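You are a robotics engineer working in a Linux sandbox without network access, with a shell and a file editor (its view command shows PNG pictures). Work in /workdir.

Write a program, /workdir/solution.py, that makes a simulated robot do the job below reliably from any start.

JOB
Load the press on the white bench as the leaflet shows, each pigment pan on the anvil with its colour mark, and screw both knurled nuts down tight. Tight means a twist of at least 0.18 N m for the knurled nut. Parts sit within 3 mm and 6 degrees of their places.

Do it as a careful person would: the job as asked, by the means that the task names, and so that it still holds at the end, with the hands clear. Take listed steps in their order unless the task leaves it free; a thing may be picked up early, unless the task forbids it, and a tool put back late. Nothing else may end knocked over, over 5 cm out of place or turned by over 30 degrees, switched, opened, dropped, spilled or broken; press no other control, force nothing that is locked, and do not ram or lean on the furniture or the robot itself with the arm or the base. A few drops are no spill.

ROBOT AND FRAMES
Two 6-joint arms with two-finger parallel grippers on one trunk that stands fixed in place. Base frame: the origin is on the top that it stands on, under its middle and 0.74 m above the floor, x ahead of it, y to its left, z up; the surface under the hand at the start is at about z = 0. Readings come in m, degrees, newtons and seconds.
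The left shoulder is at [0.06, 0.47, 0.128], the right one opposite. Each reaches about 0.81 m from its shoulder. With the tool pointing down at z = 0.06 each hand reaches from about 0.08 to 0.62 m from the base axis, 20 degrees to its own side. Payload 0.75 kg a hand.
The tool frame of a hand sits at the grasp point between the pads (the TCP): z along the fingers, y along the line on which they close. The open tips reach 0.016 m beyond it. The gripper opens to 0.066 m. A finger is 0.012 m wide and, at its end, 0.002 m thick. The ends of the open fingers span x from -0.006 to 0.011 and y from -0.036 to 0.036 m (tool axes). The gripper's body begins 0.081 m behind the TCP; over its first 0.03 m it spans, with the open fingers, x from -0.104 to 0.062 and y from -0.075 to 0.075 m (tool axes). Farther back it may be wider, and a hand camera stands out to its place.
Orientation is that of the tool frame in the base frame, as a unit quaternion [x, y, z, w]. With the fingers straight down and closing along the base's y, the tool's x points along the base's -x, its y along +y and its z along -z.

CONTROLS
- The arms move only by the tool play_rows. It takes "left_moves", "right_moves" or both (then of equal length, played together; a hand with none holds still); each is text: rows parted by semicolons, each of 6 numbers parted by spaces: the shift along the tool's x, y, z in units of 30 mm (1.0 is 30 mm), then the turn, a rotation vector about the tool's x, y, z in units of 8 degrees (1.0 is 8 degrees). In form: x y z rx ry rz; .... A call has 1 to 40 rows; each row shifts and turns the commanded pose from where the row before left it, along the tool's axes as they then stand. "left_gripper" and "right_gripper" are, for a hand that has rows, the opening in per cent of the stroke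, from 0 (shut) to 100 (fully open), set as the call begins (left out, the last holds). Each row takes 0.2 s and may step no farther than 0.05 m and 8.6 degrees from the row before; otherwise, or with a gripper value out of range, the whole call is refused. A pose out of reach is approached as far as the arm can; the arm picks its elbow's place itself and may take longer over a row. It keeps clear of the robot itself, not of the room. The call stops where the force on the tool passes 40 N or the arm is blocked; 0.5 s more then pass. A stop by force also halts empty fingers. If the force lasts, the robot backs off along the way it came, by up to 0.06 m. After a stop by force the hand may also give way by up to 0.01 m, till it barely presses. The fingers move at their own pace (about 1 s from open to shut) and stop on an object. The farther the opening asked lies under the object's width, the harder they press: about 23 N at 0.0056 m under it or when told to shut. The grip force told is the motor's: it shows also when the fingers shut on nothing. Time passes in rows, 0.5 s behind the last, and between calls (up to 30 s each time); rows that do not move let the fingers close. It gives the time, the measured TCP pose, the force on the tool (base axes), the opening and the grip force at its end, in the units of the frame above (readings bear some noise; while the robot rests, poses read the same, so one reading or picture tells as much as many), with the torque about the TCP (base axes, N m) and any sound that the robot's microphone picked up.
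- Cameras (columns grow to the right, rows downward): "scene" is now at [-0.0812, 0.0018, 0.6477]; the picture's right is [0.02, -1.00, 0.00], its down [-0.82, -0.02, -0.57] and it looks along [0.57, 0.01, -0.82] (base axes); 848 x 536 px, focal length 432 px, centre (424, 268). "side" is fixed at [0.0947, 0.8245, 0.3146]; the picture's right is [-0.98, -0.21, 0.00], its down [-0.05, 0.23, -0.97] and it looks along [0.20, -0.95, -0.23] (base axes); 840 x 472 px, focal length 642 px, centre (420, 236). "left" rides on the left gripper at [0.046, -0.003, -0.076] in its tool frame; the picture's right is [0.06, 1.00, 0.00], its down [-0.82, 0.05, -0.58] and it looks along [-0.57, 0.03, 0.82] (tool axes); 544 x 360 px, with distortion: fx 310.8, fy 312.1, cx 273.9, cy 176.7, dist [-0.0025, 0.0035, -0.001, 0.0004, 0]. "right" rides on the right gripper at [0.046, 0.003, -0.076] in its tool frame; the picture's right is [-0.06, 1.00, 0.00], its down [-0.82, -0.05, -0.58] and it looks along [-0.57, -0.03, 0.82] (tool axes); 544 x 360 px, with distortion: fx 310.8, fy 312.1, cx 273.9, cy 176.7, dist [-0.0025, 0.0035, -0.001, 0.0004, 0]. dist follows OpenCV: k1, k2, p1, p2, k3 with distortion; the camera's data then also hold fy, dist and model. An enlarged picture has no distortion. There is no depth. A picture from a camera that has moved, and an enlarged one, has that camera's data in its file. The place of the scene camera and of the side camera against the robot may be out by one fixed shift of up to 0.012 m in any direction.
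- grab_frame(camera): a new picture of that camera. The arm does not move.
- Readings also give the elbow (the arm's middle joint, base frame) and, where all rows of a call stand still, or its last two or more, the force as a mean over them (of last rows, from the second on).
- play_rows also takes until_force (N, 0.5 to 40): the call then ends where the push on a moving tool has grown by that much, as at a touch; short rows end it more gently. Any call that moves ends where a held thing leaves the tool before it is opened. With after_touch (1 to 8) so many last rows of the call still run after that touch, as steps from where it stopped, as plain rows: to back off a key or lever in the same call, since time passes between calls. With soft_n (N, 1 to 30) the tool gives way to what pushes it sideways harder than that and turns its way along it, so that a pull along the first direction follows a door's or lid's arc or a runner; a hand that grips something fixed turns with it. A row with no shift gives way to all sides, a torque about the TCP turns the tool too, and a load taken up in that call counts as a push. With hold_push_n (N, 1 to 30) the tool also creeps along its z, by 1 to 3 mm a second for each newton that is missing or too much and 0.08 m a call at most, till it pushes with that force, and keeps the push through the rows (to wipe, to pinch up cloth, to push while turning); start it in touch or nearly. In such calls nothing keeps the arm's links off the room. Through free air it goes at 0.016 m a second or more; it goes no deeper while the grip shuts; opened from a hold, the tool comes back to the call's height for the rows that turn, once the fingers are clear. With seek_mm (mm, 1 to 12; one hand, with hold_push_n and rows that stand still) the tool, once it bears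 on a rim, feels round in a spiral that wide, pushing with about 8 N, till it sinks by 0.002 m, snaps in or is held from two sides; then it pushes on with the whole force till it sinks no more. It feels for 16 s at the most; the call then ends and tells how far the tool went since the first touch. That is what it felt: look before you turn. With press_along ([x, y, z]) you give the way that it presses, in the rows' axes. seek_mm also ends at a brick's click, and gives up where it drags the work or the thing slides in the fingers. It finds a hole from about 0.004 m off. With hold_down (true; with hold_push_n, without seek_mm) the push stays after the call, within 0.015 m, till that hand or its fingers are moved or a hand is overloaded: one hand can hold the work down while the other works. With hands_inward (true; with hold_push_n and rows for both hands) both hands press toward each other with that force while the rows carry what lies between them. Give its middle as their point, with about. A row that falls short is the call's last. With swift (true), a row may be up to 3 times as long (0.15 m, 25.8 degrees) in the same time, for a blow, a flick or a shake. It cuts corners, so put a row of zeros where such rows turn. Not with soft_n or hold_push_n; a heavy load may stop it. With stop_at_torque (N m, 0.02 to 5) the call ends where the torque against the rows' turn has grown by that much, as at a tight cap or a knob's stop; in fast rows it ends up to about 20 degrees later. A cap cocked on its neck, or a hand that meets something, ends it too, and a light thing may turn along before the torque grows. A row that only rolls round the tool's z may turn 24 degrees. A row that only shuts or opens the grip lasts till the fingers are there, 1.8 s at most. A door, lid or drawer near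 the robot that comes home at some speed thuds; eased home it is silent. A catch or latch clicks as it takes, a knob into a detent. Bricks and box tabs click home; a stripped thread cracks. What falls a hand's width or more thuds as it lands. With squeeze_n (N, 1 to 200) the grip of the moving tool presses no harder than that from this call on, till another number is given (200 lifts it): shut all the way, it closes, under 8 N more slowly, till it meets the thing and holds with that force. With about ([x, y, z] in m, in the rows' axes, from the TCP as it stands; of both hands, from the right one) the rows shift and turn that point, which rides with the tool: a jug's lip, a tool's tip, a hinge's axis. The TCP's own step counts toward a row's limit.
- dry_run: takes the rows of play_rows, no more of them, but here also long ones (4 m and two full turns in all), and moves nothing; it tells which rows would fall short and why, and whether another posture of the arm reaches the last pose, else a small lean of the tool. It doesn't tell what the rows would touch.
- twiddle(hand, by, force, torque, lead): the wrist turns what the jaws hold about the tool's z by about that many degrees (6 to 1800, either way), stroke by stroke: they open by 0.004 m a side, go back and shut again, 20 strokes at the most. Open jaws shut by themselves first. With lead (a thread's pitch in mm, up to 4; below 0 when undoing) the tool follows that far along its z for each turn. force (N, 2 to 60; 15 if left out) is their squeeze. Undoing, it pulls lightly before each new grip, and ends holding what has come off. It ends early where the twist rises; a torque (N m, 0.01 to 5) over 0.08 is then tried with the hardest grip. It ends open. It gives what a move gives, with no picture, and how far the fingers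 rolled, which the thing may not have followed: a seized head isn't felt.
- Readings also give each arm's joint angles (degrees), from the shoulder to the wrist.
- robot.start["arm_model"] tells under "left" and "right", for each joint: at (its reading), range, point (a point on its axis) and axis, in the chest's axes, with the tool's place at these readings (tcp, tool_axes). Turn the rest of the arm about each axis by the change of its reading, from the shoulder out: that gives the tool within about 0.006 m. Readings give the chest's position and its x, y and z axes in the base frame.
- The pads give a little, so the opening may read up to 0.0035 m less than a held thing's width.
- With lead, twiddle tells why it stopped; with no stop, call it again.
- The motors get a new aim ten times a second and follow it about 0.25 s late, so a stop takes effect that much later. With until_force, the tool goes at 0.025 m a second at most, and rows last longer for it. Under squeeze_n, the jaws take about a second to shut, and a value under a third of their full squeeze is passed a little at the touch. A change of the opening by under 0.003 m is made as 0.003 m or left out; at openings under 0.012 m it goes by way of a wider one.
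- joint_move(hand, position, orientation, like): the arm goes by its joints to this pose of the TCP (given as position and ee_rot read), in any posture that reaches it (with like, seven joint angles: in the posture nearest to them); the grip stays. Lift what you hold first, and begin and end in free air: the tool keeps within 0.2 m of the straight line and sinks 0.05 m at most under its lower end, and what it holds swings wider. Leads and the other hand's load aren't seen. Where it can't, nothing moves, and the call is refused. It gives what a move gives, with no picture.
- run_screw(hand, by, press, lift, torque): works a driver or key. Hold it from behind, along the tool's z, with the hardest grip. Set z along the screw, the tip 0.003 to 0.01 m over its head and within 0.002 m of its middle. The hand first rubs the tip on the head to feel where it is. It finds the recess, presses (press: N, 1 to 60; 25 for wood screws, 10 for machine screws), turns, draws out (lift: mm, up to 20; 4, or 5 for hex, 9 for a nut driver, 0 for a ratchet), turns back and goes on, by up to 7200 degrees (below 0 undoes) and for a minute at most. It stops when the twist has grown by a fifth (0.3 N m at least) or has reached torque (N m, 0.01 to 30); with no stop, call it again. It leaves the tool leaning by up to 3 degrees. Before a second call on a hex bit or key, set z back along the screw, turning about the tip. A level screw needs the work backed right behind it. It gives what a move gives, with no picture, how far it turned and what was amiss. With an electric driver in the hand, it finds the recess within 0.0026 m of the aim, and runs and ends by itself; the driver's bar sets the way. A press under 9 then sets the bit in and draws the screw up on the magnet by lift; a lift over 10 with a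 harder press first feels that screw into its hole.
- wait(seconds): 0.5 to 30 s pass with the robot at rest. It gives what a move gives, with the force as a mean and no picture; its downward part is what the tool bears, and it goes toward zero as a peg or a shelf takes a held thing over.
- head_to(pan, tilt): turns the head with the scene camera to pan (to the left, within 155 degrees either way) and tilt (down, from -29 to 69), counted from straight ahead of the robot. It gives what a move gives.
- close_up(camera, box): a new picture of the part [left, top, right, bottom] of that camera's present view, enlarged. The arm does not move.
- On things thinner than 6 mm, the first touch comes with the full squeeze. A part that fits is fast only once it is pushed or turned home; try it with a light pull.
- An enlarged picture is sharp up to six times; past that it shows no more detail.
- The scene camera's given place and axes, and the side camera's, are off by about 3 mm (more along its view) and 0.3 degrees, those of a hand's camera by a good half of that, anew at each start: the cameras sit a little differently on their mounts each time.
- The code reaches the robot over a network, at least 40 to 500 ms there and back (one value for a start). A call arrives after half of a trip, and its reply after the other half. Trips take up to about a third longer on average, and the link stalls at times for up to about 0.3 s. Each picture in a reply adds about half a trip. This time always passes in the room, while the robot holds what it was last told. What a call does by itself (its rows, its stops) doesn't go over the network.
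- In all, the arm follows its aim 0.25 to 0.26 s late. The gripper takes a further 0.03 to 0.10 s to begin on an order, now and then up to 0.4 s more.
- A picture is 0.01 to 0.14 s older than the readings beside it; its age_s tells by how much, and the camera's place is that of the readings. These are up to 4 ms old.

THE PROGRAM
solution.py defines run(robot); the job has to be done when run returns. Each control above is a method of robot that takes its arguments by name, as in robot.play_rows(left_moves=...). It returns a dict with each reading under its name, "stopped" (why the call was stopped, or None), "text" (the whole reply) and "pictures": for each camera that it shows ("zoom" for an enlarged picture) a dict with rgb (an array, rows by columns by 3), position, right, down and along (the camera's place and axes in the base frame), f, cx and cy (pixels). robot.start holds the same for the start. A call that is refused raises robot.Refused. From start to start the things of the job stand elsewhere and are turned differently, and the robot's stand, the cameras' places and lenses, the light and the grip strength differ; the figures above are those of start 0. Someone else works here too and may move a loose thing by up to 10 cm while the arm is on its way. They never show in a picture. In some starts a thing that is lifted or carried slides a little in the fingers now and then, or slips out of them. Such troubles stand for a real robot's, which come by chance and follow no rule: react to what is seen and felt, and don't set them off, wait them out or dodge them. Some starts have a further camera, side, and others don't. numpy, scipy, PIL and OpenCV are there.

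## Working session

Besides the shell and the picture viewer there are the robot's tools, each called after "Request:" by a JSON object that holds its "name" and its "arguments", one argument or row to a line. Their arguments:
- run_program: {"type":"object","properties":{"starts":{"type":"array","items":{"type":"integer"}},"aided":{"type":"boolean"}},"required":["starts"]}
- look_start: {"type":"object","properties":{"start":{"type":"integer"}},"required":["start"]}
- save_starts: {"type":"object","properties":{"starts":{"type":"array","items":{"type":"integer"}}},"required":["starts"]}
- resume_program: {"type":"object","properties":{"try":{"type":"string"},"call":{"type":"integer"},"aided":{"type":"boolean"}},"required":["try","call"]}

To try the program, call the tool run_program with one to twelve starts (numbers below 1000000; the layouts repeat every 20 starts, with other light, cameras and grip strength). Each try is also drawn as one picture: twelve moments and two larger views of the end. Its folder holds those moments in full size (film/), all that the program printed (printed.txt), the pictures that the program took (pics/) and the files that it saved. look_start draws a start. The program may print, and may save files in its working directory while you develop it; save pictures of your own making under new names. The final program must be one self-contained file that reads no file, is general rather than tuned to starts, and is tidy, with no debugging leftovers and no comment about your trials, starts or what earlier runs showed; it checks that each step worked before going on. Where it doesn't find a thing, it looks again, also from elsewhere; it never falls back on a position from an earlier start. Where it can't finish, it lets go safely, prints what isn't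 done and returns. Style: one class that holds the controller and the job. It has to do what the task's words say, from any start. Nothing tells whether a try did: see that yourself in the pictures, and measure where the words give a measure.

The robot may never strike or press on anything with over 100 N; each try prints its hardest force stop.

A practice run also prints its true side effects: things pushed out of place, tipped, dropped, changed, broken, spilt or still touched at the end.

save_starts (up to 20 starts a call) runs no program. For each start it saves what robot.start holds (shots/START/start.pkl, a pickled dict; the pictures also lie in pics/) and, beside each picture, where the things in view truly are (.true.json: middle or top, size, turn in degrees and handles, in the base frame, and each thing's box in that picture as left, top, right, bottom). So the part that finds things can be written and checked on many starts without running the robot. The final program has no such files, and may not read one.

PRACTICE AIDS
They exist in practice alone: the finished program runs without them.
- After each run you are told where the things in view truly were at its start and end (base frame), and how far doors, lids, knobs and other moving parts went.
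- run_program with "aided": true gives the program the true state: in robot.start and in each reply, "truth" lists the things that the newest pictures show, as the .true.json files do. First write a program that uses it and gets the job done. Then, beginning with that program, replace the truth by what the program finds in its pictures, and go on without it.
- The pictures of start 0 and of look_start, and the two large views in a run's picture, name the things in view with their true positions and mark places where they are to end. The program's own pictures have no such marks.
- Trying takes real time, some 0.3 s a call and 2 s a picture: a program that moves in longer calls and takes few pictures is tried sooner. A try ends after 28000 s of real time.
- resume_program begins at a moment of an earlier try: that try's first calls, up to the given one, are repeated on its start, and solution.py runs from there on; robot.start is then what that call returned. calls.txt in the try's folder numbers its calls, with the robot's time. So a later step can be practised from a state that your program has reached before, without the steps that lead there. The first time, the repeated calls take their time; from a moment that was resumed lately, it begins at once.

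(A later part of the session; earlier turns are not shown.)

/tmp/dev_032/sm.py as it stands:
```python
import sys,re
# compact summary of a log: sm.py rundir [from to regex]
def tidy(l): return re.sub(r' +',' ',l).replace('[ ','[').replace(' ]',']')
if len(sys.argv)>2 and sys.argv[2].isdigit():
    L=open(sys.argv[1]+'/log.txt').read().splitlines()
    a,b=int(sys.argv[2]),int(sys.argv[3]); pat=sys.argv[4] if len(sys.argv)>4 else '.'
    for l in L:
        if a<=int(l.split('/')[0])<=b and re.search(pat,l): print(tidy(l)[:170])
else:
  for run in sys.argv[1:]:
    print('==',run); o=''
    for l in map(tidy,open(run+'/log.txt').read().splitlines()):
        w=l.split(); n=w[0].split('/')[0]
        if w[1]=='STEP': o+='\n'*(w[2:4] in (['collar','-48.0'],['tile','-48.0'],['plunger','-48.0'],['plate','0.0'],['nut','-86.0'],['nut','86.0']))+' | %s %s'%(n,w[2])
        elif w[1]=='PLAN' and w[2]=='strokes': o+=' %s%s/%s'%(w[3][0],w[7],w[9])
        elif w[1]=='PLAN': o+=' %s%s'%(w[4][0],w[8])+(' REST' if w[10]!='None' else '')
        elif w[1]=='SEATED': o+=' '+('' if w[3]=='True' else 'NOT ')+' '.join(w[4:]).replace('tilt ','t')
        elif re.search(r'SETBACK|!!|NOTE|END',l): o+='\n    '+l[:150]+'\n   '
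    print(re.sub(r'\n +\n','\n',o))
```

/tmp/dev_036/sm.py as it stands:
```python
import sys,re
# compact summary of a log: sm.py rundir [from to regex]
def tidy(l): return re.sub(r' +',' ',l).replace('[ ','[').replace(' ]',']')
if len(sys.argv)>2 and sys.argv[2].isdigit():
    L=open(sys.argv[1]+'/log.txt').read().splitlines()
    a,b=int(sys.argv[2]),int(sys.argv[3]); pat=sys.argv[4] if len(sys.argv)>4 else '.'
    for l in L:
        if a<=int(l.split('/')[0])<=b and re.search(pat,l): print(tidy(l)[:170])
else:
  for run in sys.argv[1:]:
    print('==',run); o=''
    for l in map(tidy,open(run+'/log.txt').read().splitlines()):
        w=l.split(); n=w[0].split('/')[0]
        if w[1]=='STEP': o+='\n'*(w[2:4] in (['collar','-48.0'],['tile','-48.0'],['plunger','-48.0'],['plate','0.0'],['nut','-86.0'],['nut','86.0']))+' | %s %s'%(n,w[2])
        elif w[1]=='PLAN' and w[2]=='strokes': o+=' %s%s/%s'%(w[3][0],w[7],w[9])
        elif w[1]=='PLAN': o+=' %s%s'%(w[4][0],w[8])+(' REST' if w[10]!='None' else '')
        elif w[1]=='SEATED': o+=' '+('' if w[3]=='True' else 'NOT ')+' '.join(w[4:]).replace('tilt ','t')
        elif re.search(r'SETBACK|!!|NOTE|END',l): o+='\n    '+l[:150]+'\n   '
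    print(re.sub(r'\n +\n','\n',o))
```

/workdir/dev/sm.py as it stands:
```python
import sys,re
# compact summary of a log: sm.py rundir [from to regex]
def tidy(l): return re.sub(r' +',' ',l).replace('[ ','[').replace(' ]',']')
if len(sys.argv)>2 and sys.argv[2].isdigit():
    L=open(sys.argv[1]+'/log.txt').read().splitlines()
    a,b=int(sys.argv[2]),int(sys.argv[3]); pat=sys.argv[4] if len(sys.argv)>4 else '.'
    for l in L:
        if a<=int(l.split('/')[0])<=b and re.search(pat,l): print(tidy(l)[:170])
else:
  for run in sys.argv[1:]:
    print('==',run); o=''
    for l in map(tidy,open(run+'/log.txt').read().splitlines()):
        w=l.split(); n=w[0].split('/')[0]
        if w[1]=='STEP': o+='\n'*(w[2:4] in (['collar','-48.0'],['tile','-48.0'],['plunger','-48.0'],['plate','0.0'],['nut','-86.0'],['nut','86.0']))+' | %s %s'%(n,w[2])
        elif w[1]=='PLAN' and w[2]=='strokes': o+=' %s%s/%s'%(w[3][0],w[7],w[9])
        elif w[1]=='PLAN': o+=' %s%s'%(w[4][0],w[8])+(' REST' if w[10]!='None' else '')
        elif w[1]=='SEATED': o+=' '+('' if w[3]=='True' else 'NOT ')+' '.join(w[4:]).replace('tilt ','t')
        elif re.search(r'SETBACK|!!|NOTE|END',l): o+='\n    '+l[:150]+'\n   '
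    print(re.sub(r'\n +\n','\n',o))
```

```bash
cd /workdir/dev; python3 sm.py ../runs/036* | cut -c1-200 | grep -v "left the tool"
```

```text
== ../runs/036_start21
 | 14 pan r8 [0.8 -0.1 -0.5] t0.1 | 52 pan l16 [-0.1 -0.4 0.] t0.2 | 77 pan r24
    88/251 SETBACK the pan has slipped out of the fingers
    95/260 NOTE found [('pan', [216, 115, 13], 0)]
    98/274 NOTE lies pan [220. 117. 5.] tilt 0 on press [-129. 179.] True
    r16 [0.7 -0.3 -0.6] t0.1
 | 136 collar r16 [0.2 -1. -0.6] t0.1 | 161 collar l16 [0.4 -0.2 -0.7] t0.1 | 201 collar l0 REST r0 [0.1 -0. -0.6] t0.3
 | 259 tile l16 [-0.9 1. -0.2] t1.1 | 290 tile l16 [-1. 0.2 0.6] t1.5 | 316 tile l0 REST r0
    351/929 SETBACK the tile has slipped out of the fingers
    358/939 NOTE found [('tile', [132, -3, -9], 19)]
    361/955 NOTE lies tile [129. -3. 2.] tilt 10 on press [-179. 38.] False
    r0
    371/985 SETBACK the tile is not in sight
    378/996 NOTE found [('tile', [125, 22, -5], 10)]
    381/1012 NOTE lies tile [124. 22. 4.] tilt 9 on press [-191. 60.] False
    r0
    393/1055 SETBACK the tile is not in sight
    400/1066 NOTE found [('tile', [137, 3, 10], 0)]
    403/1081 NOTE lies tile [138. 3. 5.] tilt 9 on press [-172. 46.] False
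    r0 [-1.1 1.6 1.5] t6.7
 | 431 plunger r0 [0.5 0.9 -0.1] t0.5 | 459 plunger r0 [0.2 0.3 0.] t0.3 | 486 plunger r0 [0.5 0.3 0.1] t0.5
 | 514 plate r0
    524/1384 SETBACK the guide plate has slipped out of the fingers
    531/1391 NOTE found [('plate', [314, -350, 13], 0)]
    534/1421 NOTE lies plate [314. -350. 13.] tilt 2 on press [105. -235.] True
    r0
    542/1444 SETBACK the guide plate has slipped out of the fingers
    549/1453 NOTE found [('plate', [313, -350, 13], 0)]
    552/1484 NOTE lies plate [313. -350. 14.] tilt 1 on press [104. -235.] True
    r0 [-0. 0.4 0.2] t0.5 | 603 bar r0 [-0.1 0.3 -0.3] t4.6
 | 643 nut r0 [-0. -0.6 -0.6] t0.4 | 673 tighten r0/280 [-85.9 0.2 77.4] counted 76.1 T 0.40
 | 802 nut r0 [-0.4 -0.4 -0.6] t0.1 | 837 tighten r0/280 [86. 0.2 77.] counted 76.0 T 0.40 | 970 tighten r0/280 [-85.9 0.2 76.7] counted 75.9 T 0.41
    994/2674 END
   
== ../runs/036_start22
 | 14 pan l0 [0.5 -0.3 0.1] t0.3 | 47 pan l0 [0.1 -0.8 -0.2] t0.3 | 81 pan l0 [0.7 0.7 -0.] t0.2
 | 117 collar l0 [0.2 0.3 -0.3] t0.3 | 145 collar l0 [0.1 -0.6 -0.7] t0.4 | 177 collar l0 [-0.1 -1. -1.] t0.1
 | 211 tile l0 [-1.1 0.5 0.2] t3.4 | 240 tile l0 [-1.4 0.8 1.2] t5.7 | 268 tile l8 [-1.9 -2.1 0.3] t3.1
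 | 292 plunger r16 [0.6 0.2 -0.3] t0.2 | 321 plunger r8 [0.4 -0.2 -0.5] t0.3 | 349 plunger r0 [-0.7 0.3 0.1] t0.2
 | 378 plate r8
    388/893 SETBACK the guide plate has slipped out of the fingers
    395/901 NOTE found [('plate', [328, -302, 13], 0)]
    398/922 NOTE lies plate [328. -302. 14.] tilt 1 on press [310. 115.] True
    r8 [1. 0.1 -0.5] t0.2 | 460 bar r8 [0.4 0.5 -0.4] t0.5
 | 516 nut r0 REST l0 [-0.5 -0.6 -0.] t1.6 | 569 tighten l0/280 [-85.8 0.1 77.3] counted 76.2 T 0.39
 | 680 nut r0 [0.2 -0.1 -0.2] t0.4 | 710 tighten r0/280 [85.9 0.1 76.9] counted 76.1 T 0.41 | 839 tighten l0/280 [-85.8 0. 77.1] counted 76.0 T 0.45
    856/2054 END
   
== ../runs/036_start25
 | 14 pan l0 [-0.8 1. -0.3] t0.1 | 46 pan l0 [0.5 -1.1 0.1] t0.4 | 79 pan l0 [-0.3 -0.6 -0.1] t0.2
 | 104 collar l0 [-1.3 0.6 -0.7] t0.5 | 134 collar l0 [-1.5 0.1 -1.2] t0.7 | 163 collar l0 [-0.4 0.1 -1.4] t0.2
 | 194 tile l0 [-1.9 1.8 0.9] t3.7 | 223 tile l0 [-0.8 0.7 0.8] t0.5 | 251 tile l0 [-1.2 0.6 0.3] t3.9
 | 277 plunger r0 [0.4 0.7 0.1] t0.5 | 303 plunger r0 [0.4 0.1 0.2] t0.7 | 333 plunger r0
    342/753 SETBACK the plunger has slipped out of the fingers
    349/760 NOTE found [('plunger', [257, -308, 4], 0)]
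    352/776 NOTE lies plunger [258. -308. 4.] tilt 1 on press [132. -286.] True
    r0
    358/786 SETBACK the plunger is not in sight
    365/796 NOTE found [('plunger', [242, -357, 4], 0)]
    368/812 NOTE lies plunger [243. -357. 4.] tilt 0 on press [133. -337.] True
    r0 [0.1 0.2 0.3] t0.5
 | 394 plate r0 [0.1 0.3 -0.5] t0.8 | 435 bar r0 [-0. -0.3 -1.] t0.5
 | 475 nut r0 [-0.3 -0.8 -0.6] t0.6 | 504 tighten r0/160 [-85.5 -0. 78.] counted 76.4 T 0.40
 | 607 nut r0 [-0.2 -0.5 0.1] t0.2 | 637 tighten r0/280 [86. 0.1 76.8] counted 76.0 T 0.43 | 767 tighten r0/160 [-85.7 0.2 77.9] counted 76.0 T 0.46
    781/1849 END
   
== ../runs/036_start29
 | 14 pan l24 [-1.1 0.2 0.] t0.4 | 44 pan l16 [-0.8 0.2 -0.] t0.3 | 68 pan l0 [-0.9 0.2 -0.4] t0.1
 | 93 collar l24 [0.4 0.7 -0.2] t0.4 | 124 collar l16 [-0.6 0.1 -0.2] t0.3 | 159 collar l0 [1. -0.3 -1.1] t0.3
 | 189 tile l24 [0.3 0.7 1.5] t3.4 | 213 tile l16
    240/498 SETBACK the tile does not go down
    [0.7 0.9 0.5] t0.7 | 260 tile l8 [1. 1.2 0.6] t2.6
 | 289 plunger r0 [-0.7 0.4 -0.5] t0.0 | 321 plunger r8 [-0.7 -0.3 -0.6] t0.5 | 350 plunger r8 [-0.3 -0.4 -0.2] t0.2
 | 376 plate r0 [0. -0. 0.3] t0.8 | 426 bar r8 [-0.1 -0.1 -0.4] t0.5
 | 470 nut r8 [-0.7 0.6 -0.6] t1.2 | 499 tighten r0/280 [-86.1 -0.1 77.2] counted 76.3 T 0.47
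 | 642 nut r16 [-0.6 0.6 -0.4] t0.9 | 672 tighten l0/280 [85.9 -0. 76.8] counted 76.2 T 0.50 | 780 tighten r0/280 [-86. -0.1 76.9] counted 76.0 T 0.41
    795/1718 END
   
== ../runs/036_start30
 | 14 pan r16 [0.6 0.3 -1.1] t0.5 | 55 pan l16 [-0. 0.1 -0.3] t0.2 | 89 pan l-8 [-0.3 0.4 -0.] t0.3
 | 116 collar l0 REST r0 [-0.1 1. -0.5] t0.4 | 168 collar l16 [-0.4 0.8 -0.5] t0.1 | 209 collar l8 [1. 0.6 -1.] t0.2
 | 239 tile l0 REST
    263/558 !! play_rows stopped in row 1 (left hand): the force on the tool passed its limit at 40 N (the readings are from after the stop); the commande
    264/560 !! play_rows None {'stops so far': '1, the hardest at 40 N'}
    r0
    266/569 !! play_rows None {'stops so far': '1, the hardest at 40 N'}
    267/576 !! play_rows None {'stops so far': '1, the hardest at 40 N'}
    269/580 !! play_rows None {'stops so far': '1, the hardest at 40 N'}
    271/583 !! play_rows None {'stops so far': '1, the hardest at 40 N'}
    272/585 !! play_rows None {'stops so far': '1, the hardest at 40 N'}
    273/588 !! play_rows None {'stops so far': '1, the hardest at 40 N'}
    274/589 !! play_rows None {'stops so far': '1, the hardest at 40 N'}
    275/591 !! play_rows None {'stops so far': '1, the hardest at 40 N'}
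    276/596 !! play_rows None {'stops so far': '1, the hardest at 40 N'}
    279/600 !! play_rows None {'stops so far': '1, the hardest at 40 N'}
    281/604 !! play_rows None {'stops so far': '1, the hardest at 40 N'}
    284/607 !! play_rows None {'stops so far': '1, the hardest at 40 N'}
    285/610 !! play_rows None {'stops so far': '1, the hardest at 40 N'}
    286/612 !! play_rows None {'stops so far': '1, the hardest at 40 N'}
    287/614 !! play_rows None {'stops so far': '1, the hardest at 40 N'}
    288/617 !! play_rows None {'stops so far': '1, the hardest at 40 N'}
    289/619 !! play_rows None {'stops so far': '1, the hardest at 40 N'}
    290/620 !! play_rows None {'stops so far': '1, the hardest at 40 N'}
    291/622 !! play_rows None {'stops so far': '1, the hardest at 40 N'}
    292/623 !! play_rows None {'stops so far': '1, the hardest at 40 N'}
    293/624 !! play_rows None {'stops so far': '1, the hardest at 40 N'}
    294/626 !! play_rows None {'stops so far': '1, the hardest at 40 N'}
    [-0.7 -0.5 2.4] t5.8 | 296 tile l16
    297/634 !! play_rows None {'stops so far': '1, the hardest at 40 N'}
    298/639 !! play_rows None {'stops so far': '1, the hardest at 40 N'}
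    300/645 !! play_rows None {'stops so far': '1, the hardest at 40 N'}
    302/647 !! play_rows None {'stops so far': '1, the hardest at 40 N'}
    303/650 !! play_rows None {'stops so far': '1, the hardest at 40 N'}
    304/652 !! play_rows None {'stops so far': '1, the hardest at 40 N'}
    305/654 !! play_rows None {'stops so far': '1, the hardest at 40 N'}
    306/656 !! play_rows None {'stops so far': '1, the hardest at 40 N'}
    307/661 !! play_rows None {'stops so far': '1, the hardest at 40 N'}
    310/666 !! play_rows None {'stops so far': '1, the hardest at 40 N'}
    312/670 !! play_rows None {'stops so far': '1, the hardest at 40 N'}
    313/672 !! play_rows None {'stops so far': '1, the hardest at 40 N'}
    314/675 !! play_rows None {'stops so far': '1, the hardest at 40 N'}
    315/677 !! play_rows None {'stops so far': '1, the hardest at 40 N'}
    316/680 !! play_rows None {'stops so far': '1, the hardest at 40 N'}
    317/682 !! play_rows None {'stops so far': '1, the hardest at 40 N'}
    318/684 !! play_rows None {'stops so far': '1, the hardest at 40 N'}
    321/688 !! play_rows None {'stops so far': '1, the hardest at 40 N'}
    322/690 !! play_rows None {'stops so far': '1, the hardest at 40 N'}
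    323/693 !! play_rows None {'stops so far': '1, the hardest at 40 N'}
    324/695 !! play_rows None {'stops so far': '1, the hardest at 40 N'}
    325/696 !! play_rows None {'stops so far': '1, the hardest at 40 N'}
    326/698 !! play_rows None {'stops so far': '1, the hardest at 40 N'}
    326/698 SETBACK the tile does not go down
    327/699 !! play_rows None {'stops so far': '1, the hardest at 40 N'}
    328/702 !! play_rows None {'stops so far': '1, the hardest at 40 N'}
    331/707 !! play_rows None {'stops so far': '1, the hardest at 40 N'}
    333/711 !! play_rows None {'stops so far': '1, the hardest at 40 N'}
    334/714 !! play_rows None {'stops so far': '1, the hardest at 40 N'}
    335/716 !! play_rows None {'stops so far': '1, the hardest at 40 N'}
    338/720 !! play_rows None {'stops so far': '1, the hardest at 40 N'}
    339/722 !! play_rows None {'stops so far': '1, the hardest at 40 N'}
    340/724 !! play_rows None {'stops so far': '1, the hardest at 40 N'}
    341/727 !! play_rows None {'stops so far': '1, the hardest at 40 N'}
    342/729 !! play_rows None {'stops so far': '1, the hardest at 40 N'}
    343/732 !! play_rows None {'stops so far': '1, the hardest at 40 N'}
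    344/734 !! play_rows None {'stops so far': '1, the hardest at 40 N'}
    345/735 !! play_rows None {'stops so far': '1, the hardest at 40 N'}
    346/736 !! play_rows None {'stops so far': '1, the hardest at 40 N'}
    347/738 !! play_rows None {'stops so far': '1, the hardest at 40 N'}
    348/740 !! play_rows None {'stops so far': '1, the hardest at 40 N'}
    [0.2 0.8 0.6] t0.3 | 350 tile l8
    351/746 !! play_rows None {'stops so far': '1, the hardest at 40 N'}
    353/753 !! play_rows None {'stops so far': '1, the hardest at 40 N'}
    354/756 !! play_rows None {'stops so far': '1, the hardest at 40 N'}
    356/758 !! play_rows None {'stops so far': '1, the hardest at 40 N'}
    357/761 !! play_rows None {'stops so far': '1, the hardest at 40 N'}
    358/763 !! play_rows None {'stops so far': '1, the hardest at 40 N'}
    359/764 !! play_rows None {'stops so far': '1, the hardest at 40 N'}
    360/766 !! play_rows None {'stops so far': '1, the hardest at 40 N'}
    361/772 !! play_rows None {'stops so far': '1, the hardest at 40 N'}
    364/778 !! play_rows None {'stops so far': '1, the hardest at 40 N'}
    366/782 !! play_rows None {'stops so far': '1, the hardest at 40 N'}
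    369/787 !! play_rows None {'stops so far': '1, the hardest at 40 N'}
    370/789 !! play_rows None {'stops so far': '1, the hardest at 40 N'}
    371/791 !! play_rows None {'stops so far': '1, the hardest at 40 N'}
    372/794 !! play_rows None {'stops so far': '1, the hardest at 40 N'}
    373/796 !! play_rows None {'stops so far': '1, the hardest at 40 N'}
    374/799 !! play_rows None {'stops so far': '1, the hardest at 40 N'}
    375/801 !! play_rows None {'stops so far': '1, the hardest at 40 N'}
    376/803 !! play_rows None {'stops so far': '1, the hardest at 40 N'}
    377/806 !! play_rows None {'stops so far': '1, the hardest at 40 N'}
    378/808 !! play_rows None {'stops so far': '1, the hardest at 40 N'}
    379/811 !! play_rows None {'stops so far': '1, the hardest at 40 N'}
    380/813 !! play_rows None {'stops so far': '1, the hardest at 40 N'}
    381/814 !! play_rows None {'stops so far': '1, the hardest at 40 N'}
    382/815 !! play_rows None {'stops so far': '1, the hardest at 40 N'}
    383/817 !! play_rows None {'stops so far': '1, the hardest at 40 N'}
    384/818 !! play_rows None {'stops so far': '1, the hardest at 40 N'}
    385/820 !! play_rows None {'stops so far': '1, the hardest at 40 N'}
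    [0.4 -0.8 0.4] t0.3
 | 387 plunger r0
    388/829 !! play_rows None {'stops so far': '1, the hardest at 40 N'}
    389/833 !! play_rows None {'stops so far': '1, the hardest at 40 N'}
    391/838 !! play_rows None {'stops so far': '1, the hardest at 40 N'}
    393/841 !! play_rows None {'stops so far': '1, the hardest at 40 N'}
    394/843 !! play_rows None {'stops so far': '1, the hardest at 40 N'}
    395/845 !! play_rows None {'stops so far': '1, the hardest at 40 N'}
    396/847 !! play_rows None {'stops so far': '1, the hardest at 40 N'}
    397/852 !! play_rows None {'stops so far': '1, the hardest at 40 N'}
    400/856 !! play_rows None {'stops so far': '1, the hardest at 40 N'}
    402/859 !! play_rows None {'stops so far': '1, the hardest at 40 N'}
    403/862 !! play_rows None {'stops so far': '1, the hardest at 40 N'}
    404/864 !! play_rows None {'stops so far': '1, the hardest at 40 N'}
    405/866 !! play_rows None {'stops so far': '1, the hardest at 40 N'}
    408/870 !! play_rows None {'stops so far': '1, the hardest at 40 N'}
    409/872 !! play_rows None {'stops so far': '1, the hardest at 40 N'}
    410/873 !! play_rows None {'stops so far': '1, the hardest at 40 N'}
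    411/875 !! play_rows None {'stops so far': '1, the hardest at 40 N'}
    412/876 !! play_rows None {'stops so far': '1, the hardest at 40 N'}
    413/877 !! play_rows None {'stops so far': '1, the hardest at 40 N'}
    414/879 !! play_rows None {'stops so far': '1, the hardest at 40 N'}
    [-1.2 0.4 -0.4] t0.3 | 416 plunger r0
    417/884 !! play_rows None {'stops so far': '1, the hardest at 40 N'}
    419/889 !! play_rows None {'stops so far': '1, the hardest at 40 N'}
    421/892 !! play_rows None {'stops so far': '1, the hardest at 40 N'}
    422/893 !! play_rows None {'stops so far': '1, the hardest at 40 N'}
    423/895 !! play_rows None {'stops so far': '1, the hardest at 40 N'}
    424/901 !! play_rows None {'stops so far': '1, the hardest at 40 N'}
    427/905 !! play_rows None {'stops so far': '1, the hardest at 40 N'}
    429/909 !! play_rows None {'stops so far': '1, the hardest at 40 N'}
    432/912 !! play_rows None {'stops so far': '1, the hardest at 40 N'}
    433/914 !! play_rows None {'stops so far': '1, the hardest at 40 N'}
    434/917 !! play_rows None {'stops so far': '1, the hardest at 40 N'}
    435/919 !! play_rows None {'stops so far': '1, the hardest at 40 N'}
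    436/922 !! play_rows None {'stops so far': '1, the hardest at 40 N'}
    437/924 !! play_rows None {'stops so far': '1, the hardest at 40 N'}
    438/926 !! play_rows None {'stops so far': '1, the hardest at 40 N'}
    439/928 !! play_rows None {'stops so far': '1, the hardest at 40 N'}
    440/929 !! play_rows None {'stops so far': '1, the hardest at 40 N'}
    441/930 !! play_rows None {'stops so far': '1, the hardest at 40 N'}
< truncated lines 221-471 >
...'stops so far': '1, the hardest at 40 N'}
    741/1570 !! play_rows None {'stops so far': '1, the hardest at 40 N'}
    743/1572 !! play_rows None {'stops so far': '1, the hardest at 40 N'}
    744/1574 !! play_rows None {'stops so far': '1, the hardest at 40 N'}
    745/1576 !! play_rows None {'stops so far': '1, the hardest at 40 N'}
    746/1582 !! play_rows None {'stops so far': '1, the hardest at 40 N'}
    749/1587 !! play_rows None {'stops so far': '1, the hardest at 40 N'}
    750/1589 !! play_rows None {'stops so far': '1, the hardest at 40 N'}
    753/1594 !! play_rows None {'stops so far': '1, the hardest at 40 N'}
    756/1596 !! play_rows None {'stops so far': '1, the hardest at 40 N'}
    757/1599 !! play_rows None {'stops so far': '1, the hardest at 40 N'}
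    758/1601 !! play_rows None {'stops so far': '1, the hardest at 40 N'}
    759/1604 !! play_rows None {'stops so far': '1, the hardest at 40 N'}
    760/1606 !! play_rows None {'stops so far': '1, the hardest at 40 N'}
    761/1608 !! play_rows None {'stops so far': '1, the hardest at 40 N'}
    762/1611 !! play_rows None {'stops so far': '1, the hardest at 40 N'}
    763/1613 !! play_rows None {'stops so far': '1, the hardest at 40 N'}
    764/1614 !! play_rows None {'stops so far': '1, the hardest at 40 N'}
    765/1616 !! play_rows None {'stops so far': '1, the hardest at 40 N'}
    766/1617 !! play_rows None {'stops so far': '1, the hardest at 40 N'}
    767/1618 !! play_rows None {'stops so far': '1, the hardest at 40 N'}
    768/1619 !! play_rows None {'stops so far': '1, the hardest at 40 N'}
    769/1620 !! play_rows None {'stops so far': '1, the hardest at 40 N'}
    770/1622 !! play_rows None {'stops so far': '1, the hardest at 40 N'}
    [-0.6 -0.2 0.5] t0.6 | 772 tighten l0/280
    773/1628 !! play_rows None {'stops so far': '1, the hardest at 40 N'}
    774/1634 !! play_rows None {'stops so far': '1, the hardest at 40 N'}
    776/1641 !! play_rows None {'stops so far': '1, the hardest at 40 N'}
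    778/1644 !! play_rows None {'stops so far': '1, the hardest at 40 N'}
    779/1646 !! play_rows None {'stops so far': '1, the hardest at 40 N'}
    780/1648 !! play_rows None {'stops so far': '1, the hardest at 40 N'}
    781/1651 !! play_rows None {'stops so far': '1, the hardest at 40 N'}
    782/1653 !! play_rows None {'stops so far': '1, the hardest at 40 N'}
    783/1655 !! play_rows None {'stops so far': '1, the hardest at 40 N'}
    784/1664 !! play_rows None {'stops so far': '1, the hardest at 40 N'}
    785/1664 !! play_rows None {'stops so far': '1, the hardest at 40 N'}
    786/1673 !! play_rows None {'stops so far': '1, the hardest at 40 N'}
    787/1675 !! play_rows None {'stops so far': '1, the hardest at 40 N'}
    789/1678 !! play_rows None {'stops so far': '1, the hardest at 40 N'}
    790/1679 !! play_rows None {'stops so far': '1, the hardest at 40 N'}
    791/1688 !! play_rows None {'stops so far': '1, the hardest at 40 N'}
    792/1689 !! play_rows None {'stops so far': '1, the hardest at 40 N'}
    793/1698 !! play_rows None {'stops so far': '1, the hardest at 40 N'}
    794/1700 !! play_rows None {'stops so far': '1, the hardest at 40 N'}
    796/1703 !! play_rows None {'stops so far': '1, the hardest at 40 N'}
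    797/1704 !! play_rows None {'stops so far': '1, the hardest at 40 N'}
    798/1718 !! play_rows None {'stops so far': '1, the hardest at 40 N'}
    799/1719 !! play_rows None {'stops so far': '1, the hardest at 40 N'}
    800/1728 !! play_rows None {'stops so far': '1, the hardest at 40 N'}
    801/1730 !! play_rows None {'stops so far': '1, the hardest at 40 N'}
    803/1732 !! play_rows None {'stops so far': '1, the hardest at 40 N'}
    804/1734 !! play_rows None {'stops so far': '1, the hardest at 40 N'}
    805/1748 !! play_rows None {'stops so far': '1, the hardest at 40 N'}
    806/1748 !! play_rows None {'stops so far': '1, the hardest at 40 N'}
    807/1757 !! play_rows None {'stops so far': '1, the hardest at 40 N'}
    808/1759 !! play_rows None {'stops so far': '1, the hardest at 40 N'}
    810/1762 !! play_rows None {'stops so far': '1, the hardest at 40 N'}
    811/1763 !! play_rows None {'stops so far': '1, the hardest at 40 N'}
    812/1778 !! play_rows None {'stops so far': '1, the hardest at 40 N'}
    813/1778 !! play_rows None {'stops so far': '1, the hardest at 40 N'}
    814/1787 !! play_rows None {'stops so far': '1, the hardest at 40 N'}
    815/1789 !! play_rows None {'stops so far': '1, the hardest at 40 N'}
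    817/1792 !! play_rows None {'stops so far': '1, the hardest at 40 N'}
    818/1794 !! play_rows None {'stops so far': '1, the hardest at 40 N'}
    819/1796 !! play_rows None {'stops so far': '1, the hardest at 40 N'}
    820/1800 !! play_rows stopped in row 11 (left hand): the torque grew by the amount asked; the commanded pose is now the measured one {'stops so far': 
    821/1804 !! play_rows None {'stops so far': '1, the hardest at 40 N'}
    823/1807 !! play_rows None {'stops so far': '1, the hardest at 40 N'}
    824/1809 !! play_rows None {'stops so far': '1, the hardest at 40 N'}
    825/1811 !! play_rows None {'stops so far': '1, the hardest at 40 N'}
    826/1812 !! play_rows None {'stops so far': '1, the hardest at 40 N'}
    827/1813 !! play_rows None {'stops so far': '1, the hardest at 40 N'}
    828/1814 !! play_rows None {'stops so far': '1, the hardest at 40 N'}
    829/1815 !! play_rows None {'stops so far': '1, the hardest at 40 N'}
    830/1817 !! play_rows None {'stops so far': '1, the hardest at 40 N'}
    831/1818 !! play_rows None {'stops so far': '1, the hardest at 40 N'}
    832/1819 !! play_rows None {'stops so far': '1, the hardest at 40 N'}
    833/1820 !! play_rows None {'stops so far': '1, the hardest at 40 N'}
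    834/1821 !! play_rows None {'stops so far': '1, the hardest at 40 N'}
    835/1822 !! play_rows None {'stops so far': '1, the hardest at 40 N'}
    836/1824 !! play_rows None {'stops so far': '1, the hardest at 40 N'}
    837/1825 !! play_rows None {'stops so far': '1, the hardest at 40 N'}
    838/1826 !! play_rows None {'stops so far': '1, the hardest at 40 N'}
    839/1827 !! play_rows None {'stops so far': '1, the hardest at 40 N'}
    840/1828 !! play_rows None {'stops so far': '1, the hardest at 40 N'}
    841/1830 !! play_rows None {'stops so far': '1, the hardest at 40 N'}
    842/1831 !! play_rows None {'stops so far': '1, the hardest at 40 N'}
    843/1832 !! play_rows None {'stops so far': '1, the hardest at 40 N'}
    844/1833 !! play_rows None {'stops so far': '1, the hardest at 40 N'}
    845/1834 !! play_rows None {'stops so far': '1, the hardest at 40 N'}
    846/1838 !! play_rows None {'stops so far': '1, the hardest at 40 N'}
    848/1841 !! play_rows None {'stops so far': '1, the hardest at 40 N'}
    849/1843 !! play_rows None {'stops so far': '1, the hardest at 40 N'}
    850/1857 !! play_rows None {'stops so far': '1, the hardest at 40 N'}
    851/1858 !! play_rows None {'stops so far': '1, the hardest at 40 N'}
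    852/1866 !! play_rows None {'stops so far': '1, the hardest at 40 N'}
    853/1868 !! play_rows None {'stops so far': '1, the hardest at 40 N'}
    855/1871 !! play_rows None {'stops so far': '1, the hardest at 40 N'}
    856/1874 !! play_rows None {'stops so far': '1, the hardest at 40 N'}
    857/1876 !! play_rows None {'stops so far': '1, the hardest at 40 N'}
    858/1878 !! play_rows None {'stops so far': '1, the hardest at 40 N'}
    859/1881 !! play_rows None {'stops so far': '1, the hardest at 40 N'}
    860/1882 !! play_rows None {'stops so far': '1, the hardest at 40 N'}
    861/1892 !! play_rows None {'stops so far': '1, the hardest at 40 N'}
    862/1892 !! play_rows None {'stops so far': '1, the hardest at 40 N'}
    863/1901 !! play_rows None {'stops so far': '1, the hardest at 40 N'}
    864/1903 !! play_rows None {'stops so far': '1, the hardest at 40 N'}
    866/1906 !! play_rows None {'stops so far': '1, the hardest at 40 N'}
    867/1907 !! play_rows None {'stops so far': '1, the hardest at 40 N'}
    868/1910 !! play_rows stopped in row 8 (left hand): the torque grew by the amount asked; the commanded pose is now the measured one {'stops so far': '
    869/1914 !! play_rows None {'stops so far': '1, the hardest at 40 N'}
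    871/1917 !! play_rows None {'stops so far': '1, the hardest at 40 N'}
    872/1919 !! play_rows None {'stops so far': '1, the hardest at 40 N'}
    873/1921 !! play_rows None {'stops so far': '1, the hardest at 40 N'}
    874/1922 !! play_rows None {'stops so far': '1, the hardest at 40 N'}
    875/1923 !! play_rows None {'stops so far': '1, the hardest at 40 N'}
    876/1924 !! play_rows None {'stops so far': '1, the hardest at 40 N'}
    877/1926 !! play_rows None {'stops so far': '1, the hardest at 40 N'}
    878/1927 !! play_rows None {'stops so far': '1, the hardest at 40 N'}
    879/1928 !! play_rows None {'stops so far': '1, the hardest at 40 N'}
    880/1929 !! play_rows None {'stops so far': '1, the hardest at 40 N'}
    881/1930 !! play_rows None {'stops so far': '1, the hardest at 40 N'}
    882/1932 !! play_rows None {'stops so far': '1, the hardest at 40 N'}
    883/1933 !! play_rows None {'stops so far': '1, the hardest at 40 N'}
    884/1934 !! play_rows None {'stops so far': '1, the hardest at 40 N'}
    885/1935 !! play_rows None {'stops so far': '1, the hardest at 40 N'}
    886/1936 !! play_rows None {'stops so far': '1, the hardest at 40 N'}
    887/1938 !! play_rows None {'stops so far': '1, the hardest at 40 N'}
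    888/1939 !! play_rows None {'stops so far': '1, the hardest at 40 N'}
    889/1940 !! play_rows None {'stops so far': '1, the hardest at 40 N'}
    890/1941 !! play_rows None {'stops so far': '1, the hardest at 40 N'}
    891/1942 !! play_rows None {'stops so far': '1, the hardest at 40 N'}
    892/1944 !! play_rows None {'stops so far': '1, the hardest at 40 N'}
    893/1945 !! play_rows None {'stops so far': '1, the hardest at 40 N'}
    894/1949 !! play_rows None {'stops so far': '1, the hardest at 40 N'}
    896/1951 !! play_rows None {'stops so far': '1, the hardest at 40 N'}
    897/1953 !! play_rows None {'stops so far': '1, the hardest at 40 N'}
    898/1954 !! play_rows None {'stops so far': '1, the hardest at 40 N'}
    899/1955 !! play_rows None {'stops so far': '1, the hardest at 40 N'}
    900/1956 !! play_rows None {'stops so far': '1, the hardest at 40 N'}
    901/1958 !! play_rows None {'stops so far': '1, the hardest at 40 N'}
    902/1959 !! play_rows None {'stops so far': '1, the hardest at 40 N'}
    903/1960 !! play_rows None {'stops so far': '1, the hardest at 40 N'}
    904/1961 !! play_rows None {'stops so far': '1, the hardest at 40 N'}
    905/1962 !! play_rows None {'stops so far': '1, the hardest at 40 N'}
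    906/1964 !! play_rows None {'stops so far': '1, the hardest at 40 N'}
    907/1965 !! play_rows None {'stops so far': '1, the hardest at 40 N'}
    908/1966 !! play_rows None {'stops so far': '1, the hardest at 40 N'}
    909/1967 !! play_rows None {'stops so far': '1, the hardest at 40 N'}
    910/1968 !! play_rows None {'stops so far': '1, the hardest at 40 N'}
    911/1970 !! play_rows None {'stops so far': '1, the hardest at 40 N'}
    912/1971 !! play_rows None {'stops so far': '1, the hardest at 40 N'}
    913/1972 !! play_rows None {'stops so far': '1, the hardest at 40 N'}
    914/1973 !! play_rows None {'stops so far': '1, the hardest at 40 N'}
    915/1974 !! play_rows None {'stops so far': '1, the hardest at 40 N'}
    916/1976 !! play_rows None {'stops so far': '1, the hardest at 40 N'}
    917/1977 !! play_rows None {'stops so far': '1, the hardest at 40 N'}
    918/1981 !! play_rows None {'stops so far': '1, the hardest at 40 N'}
    920/1984 !! play_rows None {'stops so far': '1, the hardest at 40 N'}
    921/1986 !! play_rows None {'stops so far': '1, the hardest at 40 N'}
    922/1988 !! play_rows None {'stops so far': '1, the hardest at 40 N'}
    923/1990 !! play_rows None {'stops so far': '1, the hardest at 40 N'}
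    924/1991 !! play_rows None {'stops so far': '1, the hardest at 40 N'}
    925/1992 !! play_rows None {'stops so far': '1, the hardest at 40 N'}
    926/1993 !! play_rows None {'stops so far': '1, the hardest at 40 N'}
    927/1994 !! play_rows None {'stops so far': '1, the hardest at 40 N'}
    928/1996 !! play_rows None {'stops so far': '1, the hardest at 40 N'}
    929/1997 !! play_rows None {'stops so far': '1, the hardest at 40 N'}
    930/1998 !! play_rows None {'stops so far': '1, the hardest at 40 N'}
    931/1999 !! play_rows None {'stops so far': '1, the hardest at 40 N'}
    932/2000 !! play_rows None {'stops so far': '1, the hardest at 40 N'}
    933/2002 !! play_rows None {'stops so far': '1, the hardest at 40 N'}
    934/2003 !! play_rows None {'stops so far': '1, the hardest at 40 N'}
    935/2004 !! play_rows None {'stops so far': '1, the hardest at 40 N'}
    936/2007 !! play_rows None {'stops so far': '1, the hardest at 40 N'}
    938/2010 !! play_rows None {'stops so far': '1, the hardest at 40 N'}
    [85.9 0.1 76.9] counted 76.1 T 0.41 | 940 tighten r0/280
    941/2018 !! play_rows None {'stops so far': '1, the hardest at 40 N'}
    942/2022 !! play_rows None {'stops so far': '1, the hardest at 40 N'}
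    944/2029 !! play_rows None {'stops so far': '1, the hardest at 40 N'}
    946/2032 !! play_rows None {'stops so far': '1, the hardest at 40 N'}
    947/2034 !! play_rows None {'stops so far': '1, the hardest at 40 N'}
    948/2037 !! play_rows None {'stops so far': '1, the hardest at 40 N'}
    949/2038 !! play_rows None {'stops so far': '1, the hardest at 40 N'}
    950/2039 !! play_rows None {'stops so far': '1, the hardest at 40 N'}
    951/2042 !! play_rows None {'stops so far': '1, the hardest at 40 N'}
    953/2044 !! play_rows None {'stops so far': '1, the hardest at 40 N'}
    [-86. 0. 76.4] counted 76.0 T 0.41
    956/2054 !! play_rows None {'stops so far': '1, the hardest at 40 N'}
    956/2054 END
   
== ../runs/036_start31
 | 14 pan l16 [-0.4 0.2 -0.3] t0.2 | 49 pan l8 [0.2 -0.2 -0.3] t0.3 | 78 pan l0 [-1. 0.7 0.1] t0.2
 | 106 collar l16 [-0.8 0.7 -0.4] t0.1 | 137 collar l8 [0.6 0.1 -0.7] t0.4 | 168 collar l0 [-0.1 0.2 -0.8] t0.2
 | 200 tile l16 [0.5 0.7 0.8] t0.1 | 223 tile l8 [0.8 -1.6 -0.8] t2.1 | 256 tile l0 [1.8 -0.4 2.1] t4.9
 | 291 plunger r0 [-0.4 0.1 -0.6] t0.1 | 321 plunger r0 [-0.9 -0.3 -0.3] t0.4 | 347 plunger r0 [-2. 1. -0.6] t0.2
 | 376 plate r0 NOT [-1.6 -0. 1.2] t1.7 r0 NOT [-0.1 -0.3 0.9] t1.3 r0 NOT [0.1 -0.5 1.2] t1.5 r0 NOT [-1.5 0.5 1.] t2.0 r0 [-0.9 0.2 1.2] t0.9 | 622 bar r0 [-0. -0.1 -1.2] t0.2
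 | 661 nut r0 [0.1 0.5 -0.3] t0.7 | 694 tighten r0/280 [-86. -0.1 76.9] counted 76.2 T 0.41
 | 805 nut r0 [-0.1 0.2 -0.3] t0.9 | 837 tighten l0/120 [86. 0.1 77.4] counted 76.4 T 0.42 | 972 tighten r0/280 [-86. -0.1 76.6] counted 76.0 T 0.43
    989/2203 END
   
```

```bash
cd /workdir; ls; ls dev; wc -l dev/p*.py solution.py; cat dev/build.sh; cat dev/debug.py
```

```text
dev
pics
runs
shots
solution.py
start0
an1.py
an2.py
an3.py
an4.py
an5.py
base.py
build.sh
cal.py
debug.py
drop.py
dv.py
e1.py
e2.py
e3.py
e4.py
e5.py
e6.py
ed.py
errs.py
g1.py
g2.py
g3.py
kin.py
mont.py
offline.py
p1_geom.py
p2_shapes.py
p3_vision.py
p4_hand.py
p5_class.py
p9_run.py
plot.py
res.sh
rp.py
sm.py
t1.py
t10.py
t11.py
t12.py
t13.py
t14.py
t2.py
t3.py
t4.py
t5.py
t6.py
t7.py
t8.py
t9.py
truth.py
vis0.py
    88 dev/p1_geom.py
   201 dev/p2_shapes.py
   291 dev/p3_vision.py
   134 dev/p4_hand.py
  1064 dev/p5_class.py
     4 dev/p9_run.py
    16 dev/plot.py
  1897 solution.py
  3695 total
#!/bin/sh
# build.sh final | debug [extra.py]
cd /workdir/dev
if [ "$1" = final ]; then cat p[0-9]_*.py > ../solution.py; else cat p[0-9]_*.py debug.py $2 > ../solution.py; fi
python3 -m py_compile ../solution.py && rm -rf ../__pycache__


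import time, pickle, traceback, os
np.set_printoptions(precision=1, suppress=True, linewidth=200)
OBS = []
LOG = open('log.txt', 'w')
def dg(s): return np.r_[s[:3], np.degrees(s[3:])]
class Counting:
    def __init__(s, r): s.r = r; s.n = 0; s.t = 0; s.start = r.start; s.Refused = r.Refused
    def __getattr__(s, k):
        def f(**a):
            s.n += 1; x = getattr(s.r, k)(**a); s.t = x.get('time_s', s.t); s.last = x
            extra = [q for q in x if not any(w in q for w in ('_position', '_ee_rot', '_force', '_torque', '_grip_width', '_joint', '_elbow', 'chest', 'head pan', 'joints allow', 'time_s', 'text', 'pictures', 'stopped', 'taken', 'truth', 'mean force', 'times; it has'))]
            if x.get('stopped') and 'torque grew' not in x['stopped'] or extra: L('!!', k, x.get('stopped'), {q: x[q] for q in extra})
            return x
        return f
def L(*a): print('%d/%.0f' % (R.n, R.t), *a, file=LOG, flush=True)
_fit = fit
def fit(*a):
    global LASTFIT
    LASTFIT = _fit(*a); return LASTFIT
class Debug(PressLoader):
    pic = None
    def flush(s):
        if s.pic is not None: cv2.imwrite('o%04d.jpg' % s.pic[0], s.pic[2][..., ::-1]); s.pic = None
    def observe(s, camera, view, frame, body, covers=(), demands=EXPECTED):
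        guess, _, cov = s.relation(camera, frame)
        ok = super().observe(camera, view, frame, body, covers, demands); f = LASTFIT
        name = lambda b: next((k for k in SHAPES if SHAPES[k] is b), 'press' if b.solids else 'fingers')
        arm = camera.parent
        OBS.append(dict(n=R.n, loaded=len(STEPS) - len(s.steps), arm=arm and arm.name, reading=arm and arm.reading, world=s.where(frame), kind=name(body), guess=guess, cov=cov, covers=[(name(b), p) for b, p in covers], tool=inv(camera.pose) if arm else None, opening=arm and arm.opening, pose=f.pose, score=f.score, ok=ok, held=bool(arm) and arm.held is frame))
        if s.pic is None or s.pic[1] is not view:
            s.flush(); im = np.clip((view.rgb / 255) ** 0.75 * 255, 0, 255).astype(np.uint8); s.pic = (R.n, view, cv2.resize(im, None, fx=1.5, fy=1.5, interpolation=cv2.INTER_CUBIC))
        for u in (traced(view, body, f.pose, covers).pixels + .5) * 1.5 - .5:
            cv2.circle(s.pic[2], (int(u[0] * 16), int(u[1] * 16)), 13, (0, 255, 255) if ok else (255, 0, 0), -1, cv2.LINE_AA, 4)
        if f.seen >= 10: L('   see', getattr(frame, 'kind', 'fingers'), 'ok' if ok else 'NO', '%.2f/%d/%.0f%s' % (f.score, f.seen, f.surprise, 'z' if view.focal[0] > 450 else ''), dg(step_of(inv(guess) @ f.pose)), 'sd', dg(np.sqrt(np.diag(cov))))
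        return ok
    def move(s, arm, poses, opening=None, **o):
        r = super().move(arm, poses, opening, **o)
        L('      mv', len(poses), 'z%.1f' % poses[-1][2, 3], 'miss', dg(s.miss(arm, poses[-1])), 'bias', dg(arm.bias), 'F', np.array(R.last[arm.name + '_force']), 'w%.1f' % arm.opening, 'post', posture(arm.links, arm.reading).round())
        return r
    def approach(s, arm, goal, *a):
        super().approach(arm, goal, *a)
        L('      ap', 'z%.1f' % goal[2, 3], 'miss', dg(s.miss(arm, goal)), 'bias', dg(arm.bias), 'F', np.array(R.last[arm.name + '_force']), 'w%.1f' % arm.opening, 'post', posture(arm.links, arm.reading).round())
    def look(s, arm, thing):
        L('  look', thing.kind)
        super().look(arm, thing); L('  err', dg(twist_between(arm.reading, arm.pose)))
    def measure_held(s, arm):
        r = super().measure_held(arm); L('  held' if r else 'NOTE held unseen', dg(step_of(arm.held.pose @ holding(arm.held.part.grip, 0)))); return r
    def plan(s, thing, slot):
        t = time.time(); p = super().plan(thing, slot)
        L('PLAN', thing.kind, slot, p.arm.name, 'cost %.1f' % p.cost, 'lean %.0f' % np.degrees(np.arctan2(p.grip[0, 2], -p.grip[2, 2])), 'rest', None if p.rest is None else p.rest[:2, 3], '%.1fs' % (time.time() - t)); return p
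    def stroke_plan(s, nut):
        p = super().stroke_plan(nut); L('PLAN strokes', p.arm.name, 'cost %.1f' % p.cost, 'lean %.0f' % np.degrees(np.arcsin(p.grip[0, 2])), 'turn %.0f' % np.degrees(p.yaws[0] - p.yaws[-1])); return p
    def sweep(s, arm, poses, *a, **k):
        ok = super().sweep(arm, poses, *a, **k); r = R.last; s.peak = arm.twist
        L('  sweep', dg(s.miss(arm, poses[-1])), 'F', np.array(r[arm.name + '_force']), 'T %.2f' % arm.twist, 'w%.1f' % arm.opening, ok); return ok
    def stroke(s, nut, plan, drag, firm):
        p = s.where(nut)[:3, 3]; r = super().stroke(nut, plan, drag, firm); L('  stroke from', p, 'drag', drag[:2], 'z %.1f' % s.nut_heights[nut.slot], firm, r); return r
    def is_down(s, arm, nut):
        z = s.nut_heights[nut.slot]; r = super().is_down(arm, nut); L('SEATED down', r, nut.pose[:3, 3], 'counted %.1f' % z, 'T %.2f' % s.peak); return r
    def inspect(s, thing):
        super().inspect(thing); L('NOTE lies', thing.kind, thing.pose[:3, 3].round(), 'tilt %.0f' % tilt_of(thing.pose), 'on press', (inv(s.press.pose) @ thing.pose)[:2, 3].round(), thing.grounded)
    def retreat(s, setback):
        L('SETBACK', setback); super().retreat(setback)
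    def prepare(s):
        if 'RESUME' not in globals(): super().prepare()
    def is_seated(s, arm, thing, slot):
        r = super().is_seated(arm, thing, slot); L('SEATED', thing.kind, r, thing.pose[:3, 3] - (slot, 0, thing.part.seat), 'tilt %.1f' % tilt_of(thing.pose)); return r
    def survey(s, kind):
        L('SURVEY'); old = list(s.things)
        try: super().survey(kind)
        finally: L('found' if not old else 'NOTE found', [(t.kind, s.where(t)[:3, 3].round().astype(int).tolist(), round(tilt_of(t.pose))) for t in s.things if not any(t is o for o in old)])
    def install(s, kind, slot):
        s.flush(); L('STEP', kind, slot)
        if s.bench: s.save()
        return super().install(kind, slot)
    def save(s):
            keep = [a.wide for a in s.arms], s.bench.view, s.untouched
            def slim(v): return Record(**{**v.__dict__, 'rgb': v.rgb.astype(np.uint8), 'channels': None, 'gain': None})
            for a in s.arms: a.wide = slim(a.wide)
            s.bench.view = slim(s.bench.view); s.untouched = slim(s.untouched)
            pickle.dump({k: v for k, v in s.__dict__.items() if k not in ('robot', 'pic')}, open('state%04d.pkl' % R.n, 'wb'))
            for a, w in zip(s.arms, keep[0]): a.wide = w
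            s.bench.view, s.untouched = keep[1:]
def wrap(name):
    def f(s, *a, **k):
        L(' ' + name, *[x for x in a if isinstance(x, (int, float, str))])
        r = getattr(PressLoader, name)(s, *a, **k)
        if isinstance(r, (int, float)): L(' ' + name, '-> %.1f' % r)
        return r
    setattr(Debug, name, f)
for _n in WRAP if 'WRAP' in globals() else 'pick put_down sight insert slide_down settle lower tighten travel set_grip'.split(): wrap(_n)
def run(robot):
    global R
    R = Counting(robot); d = Debug.__new__(Debug) if 'RESUME' in globals() else Debug(R); d.robot = R
    try:
        if 'RESUME' in globals():
            d.__dict__.update(pickle.load(open(RESUME, 'rb'))); d.bench.view.rgb = d.bench.view.rgb.astype(np.float32)
            if 'HOOK' in globals(): HOOK(d)
            d.shapes['press'] = SHAPES['press']
            for k, x in STEPS[:len(STEPS) - len(d.steps)]:
                if k not in ('tile', 'nut', 'tighten'): d.shapes['press'] = joined(d.shapes['press'], SHAPES[k], x, PARTS[k].seat)
            for k in SHAPES:
                if k != 'press': d.shapes[k] = SHAPES[k]
            for t in d.things: t.body, t.part = d.shapes[t.kind], PARTS[t.kind]
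            d.nut_heights = {x: z for x, z in d.nut_heights.items() if ('nut', x) not in d.steps}
            d.__dict__.setdefault('lost', {}); d.__dict__.setdefault('refuted', []); d.__dict__.setdefault('suspects', [])
            if 'untouched' not in d.__dict__:
                import glob; d0 = pickle.load(open(sorted(glob.glob(RESUME[:-8] + '*.pkl'))[0], 'rb')); d.untouched = d0['bench'].view
            d.untouched.rgb = d.untouched.rgb.astype(np.float32)
            for t in d.things: t.__dict__.setdefault('origin', None); t.__dict__.setdefault('rest', None); t.__dict__.setdefault('stray', False); t.__dict__.setdefault('grounded', True); t.__dict__.setdefault('sighted', t.pose)
            R.n = int(RESUME[-8:-4])
        d.work()
    finally: d.flush(); L('END'); pickle.dump(OBS, open('obs.pkl', 'wb'))
```

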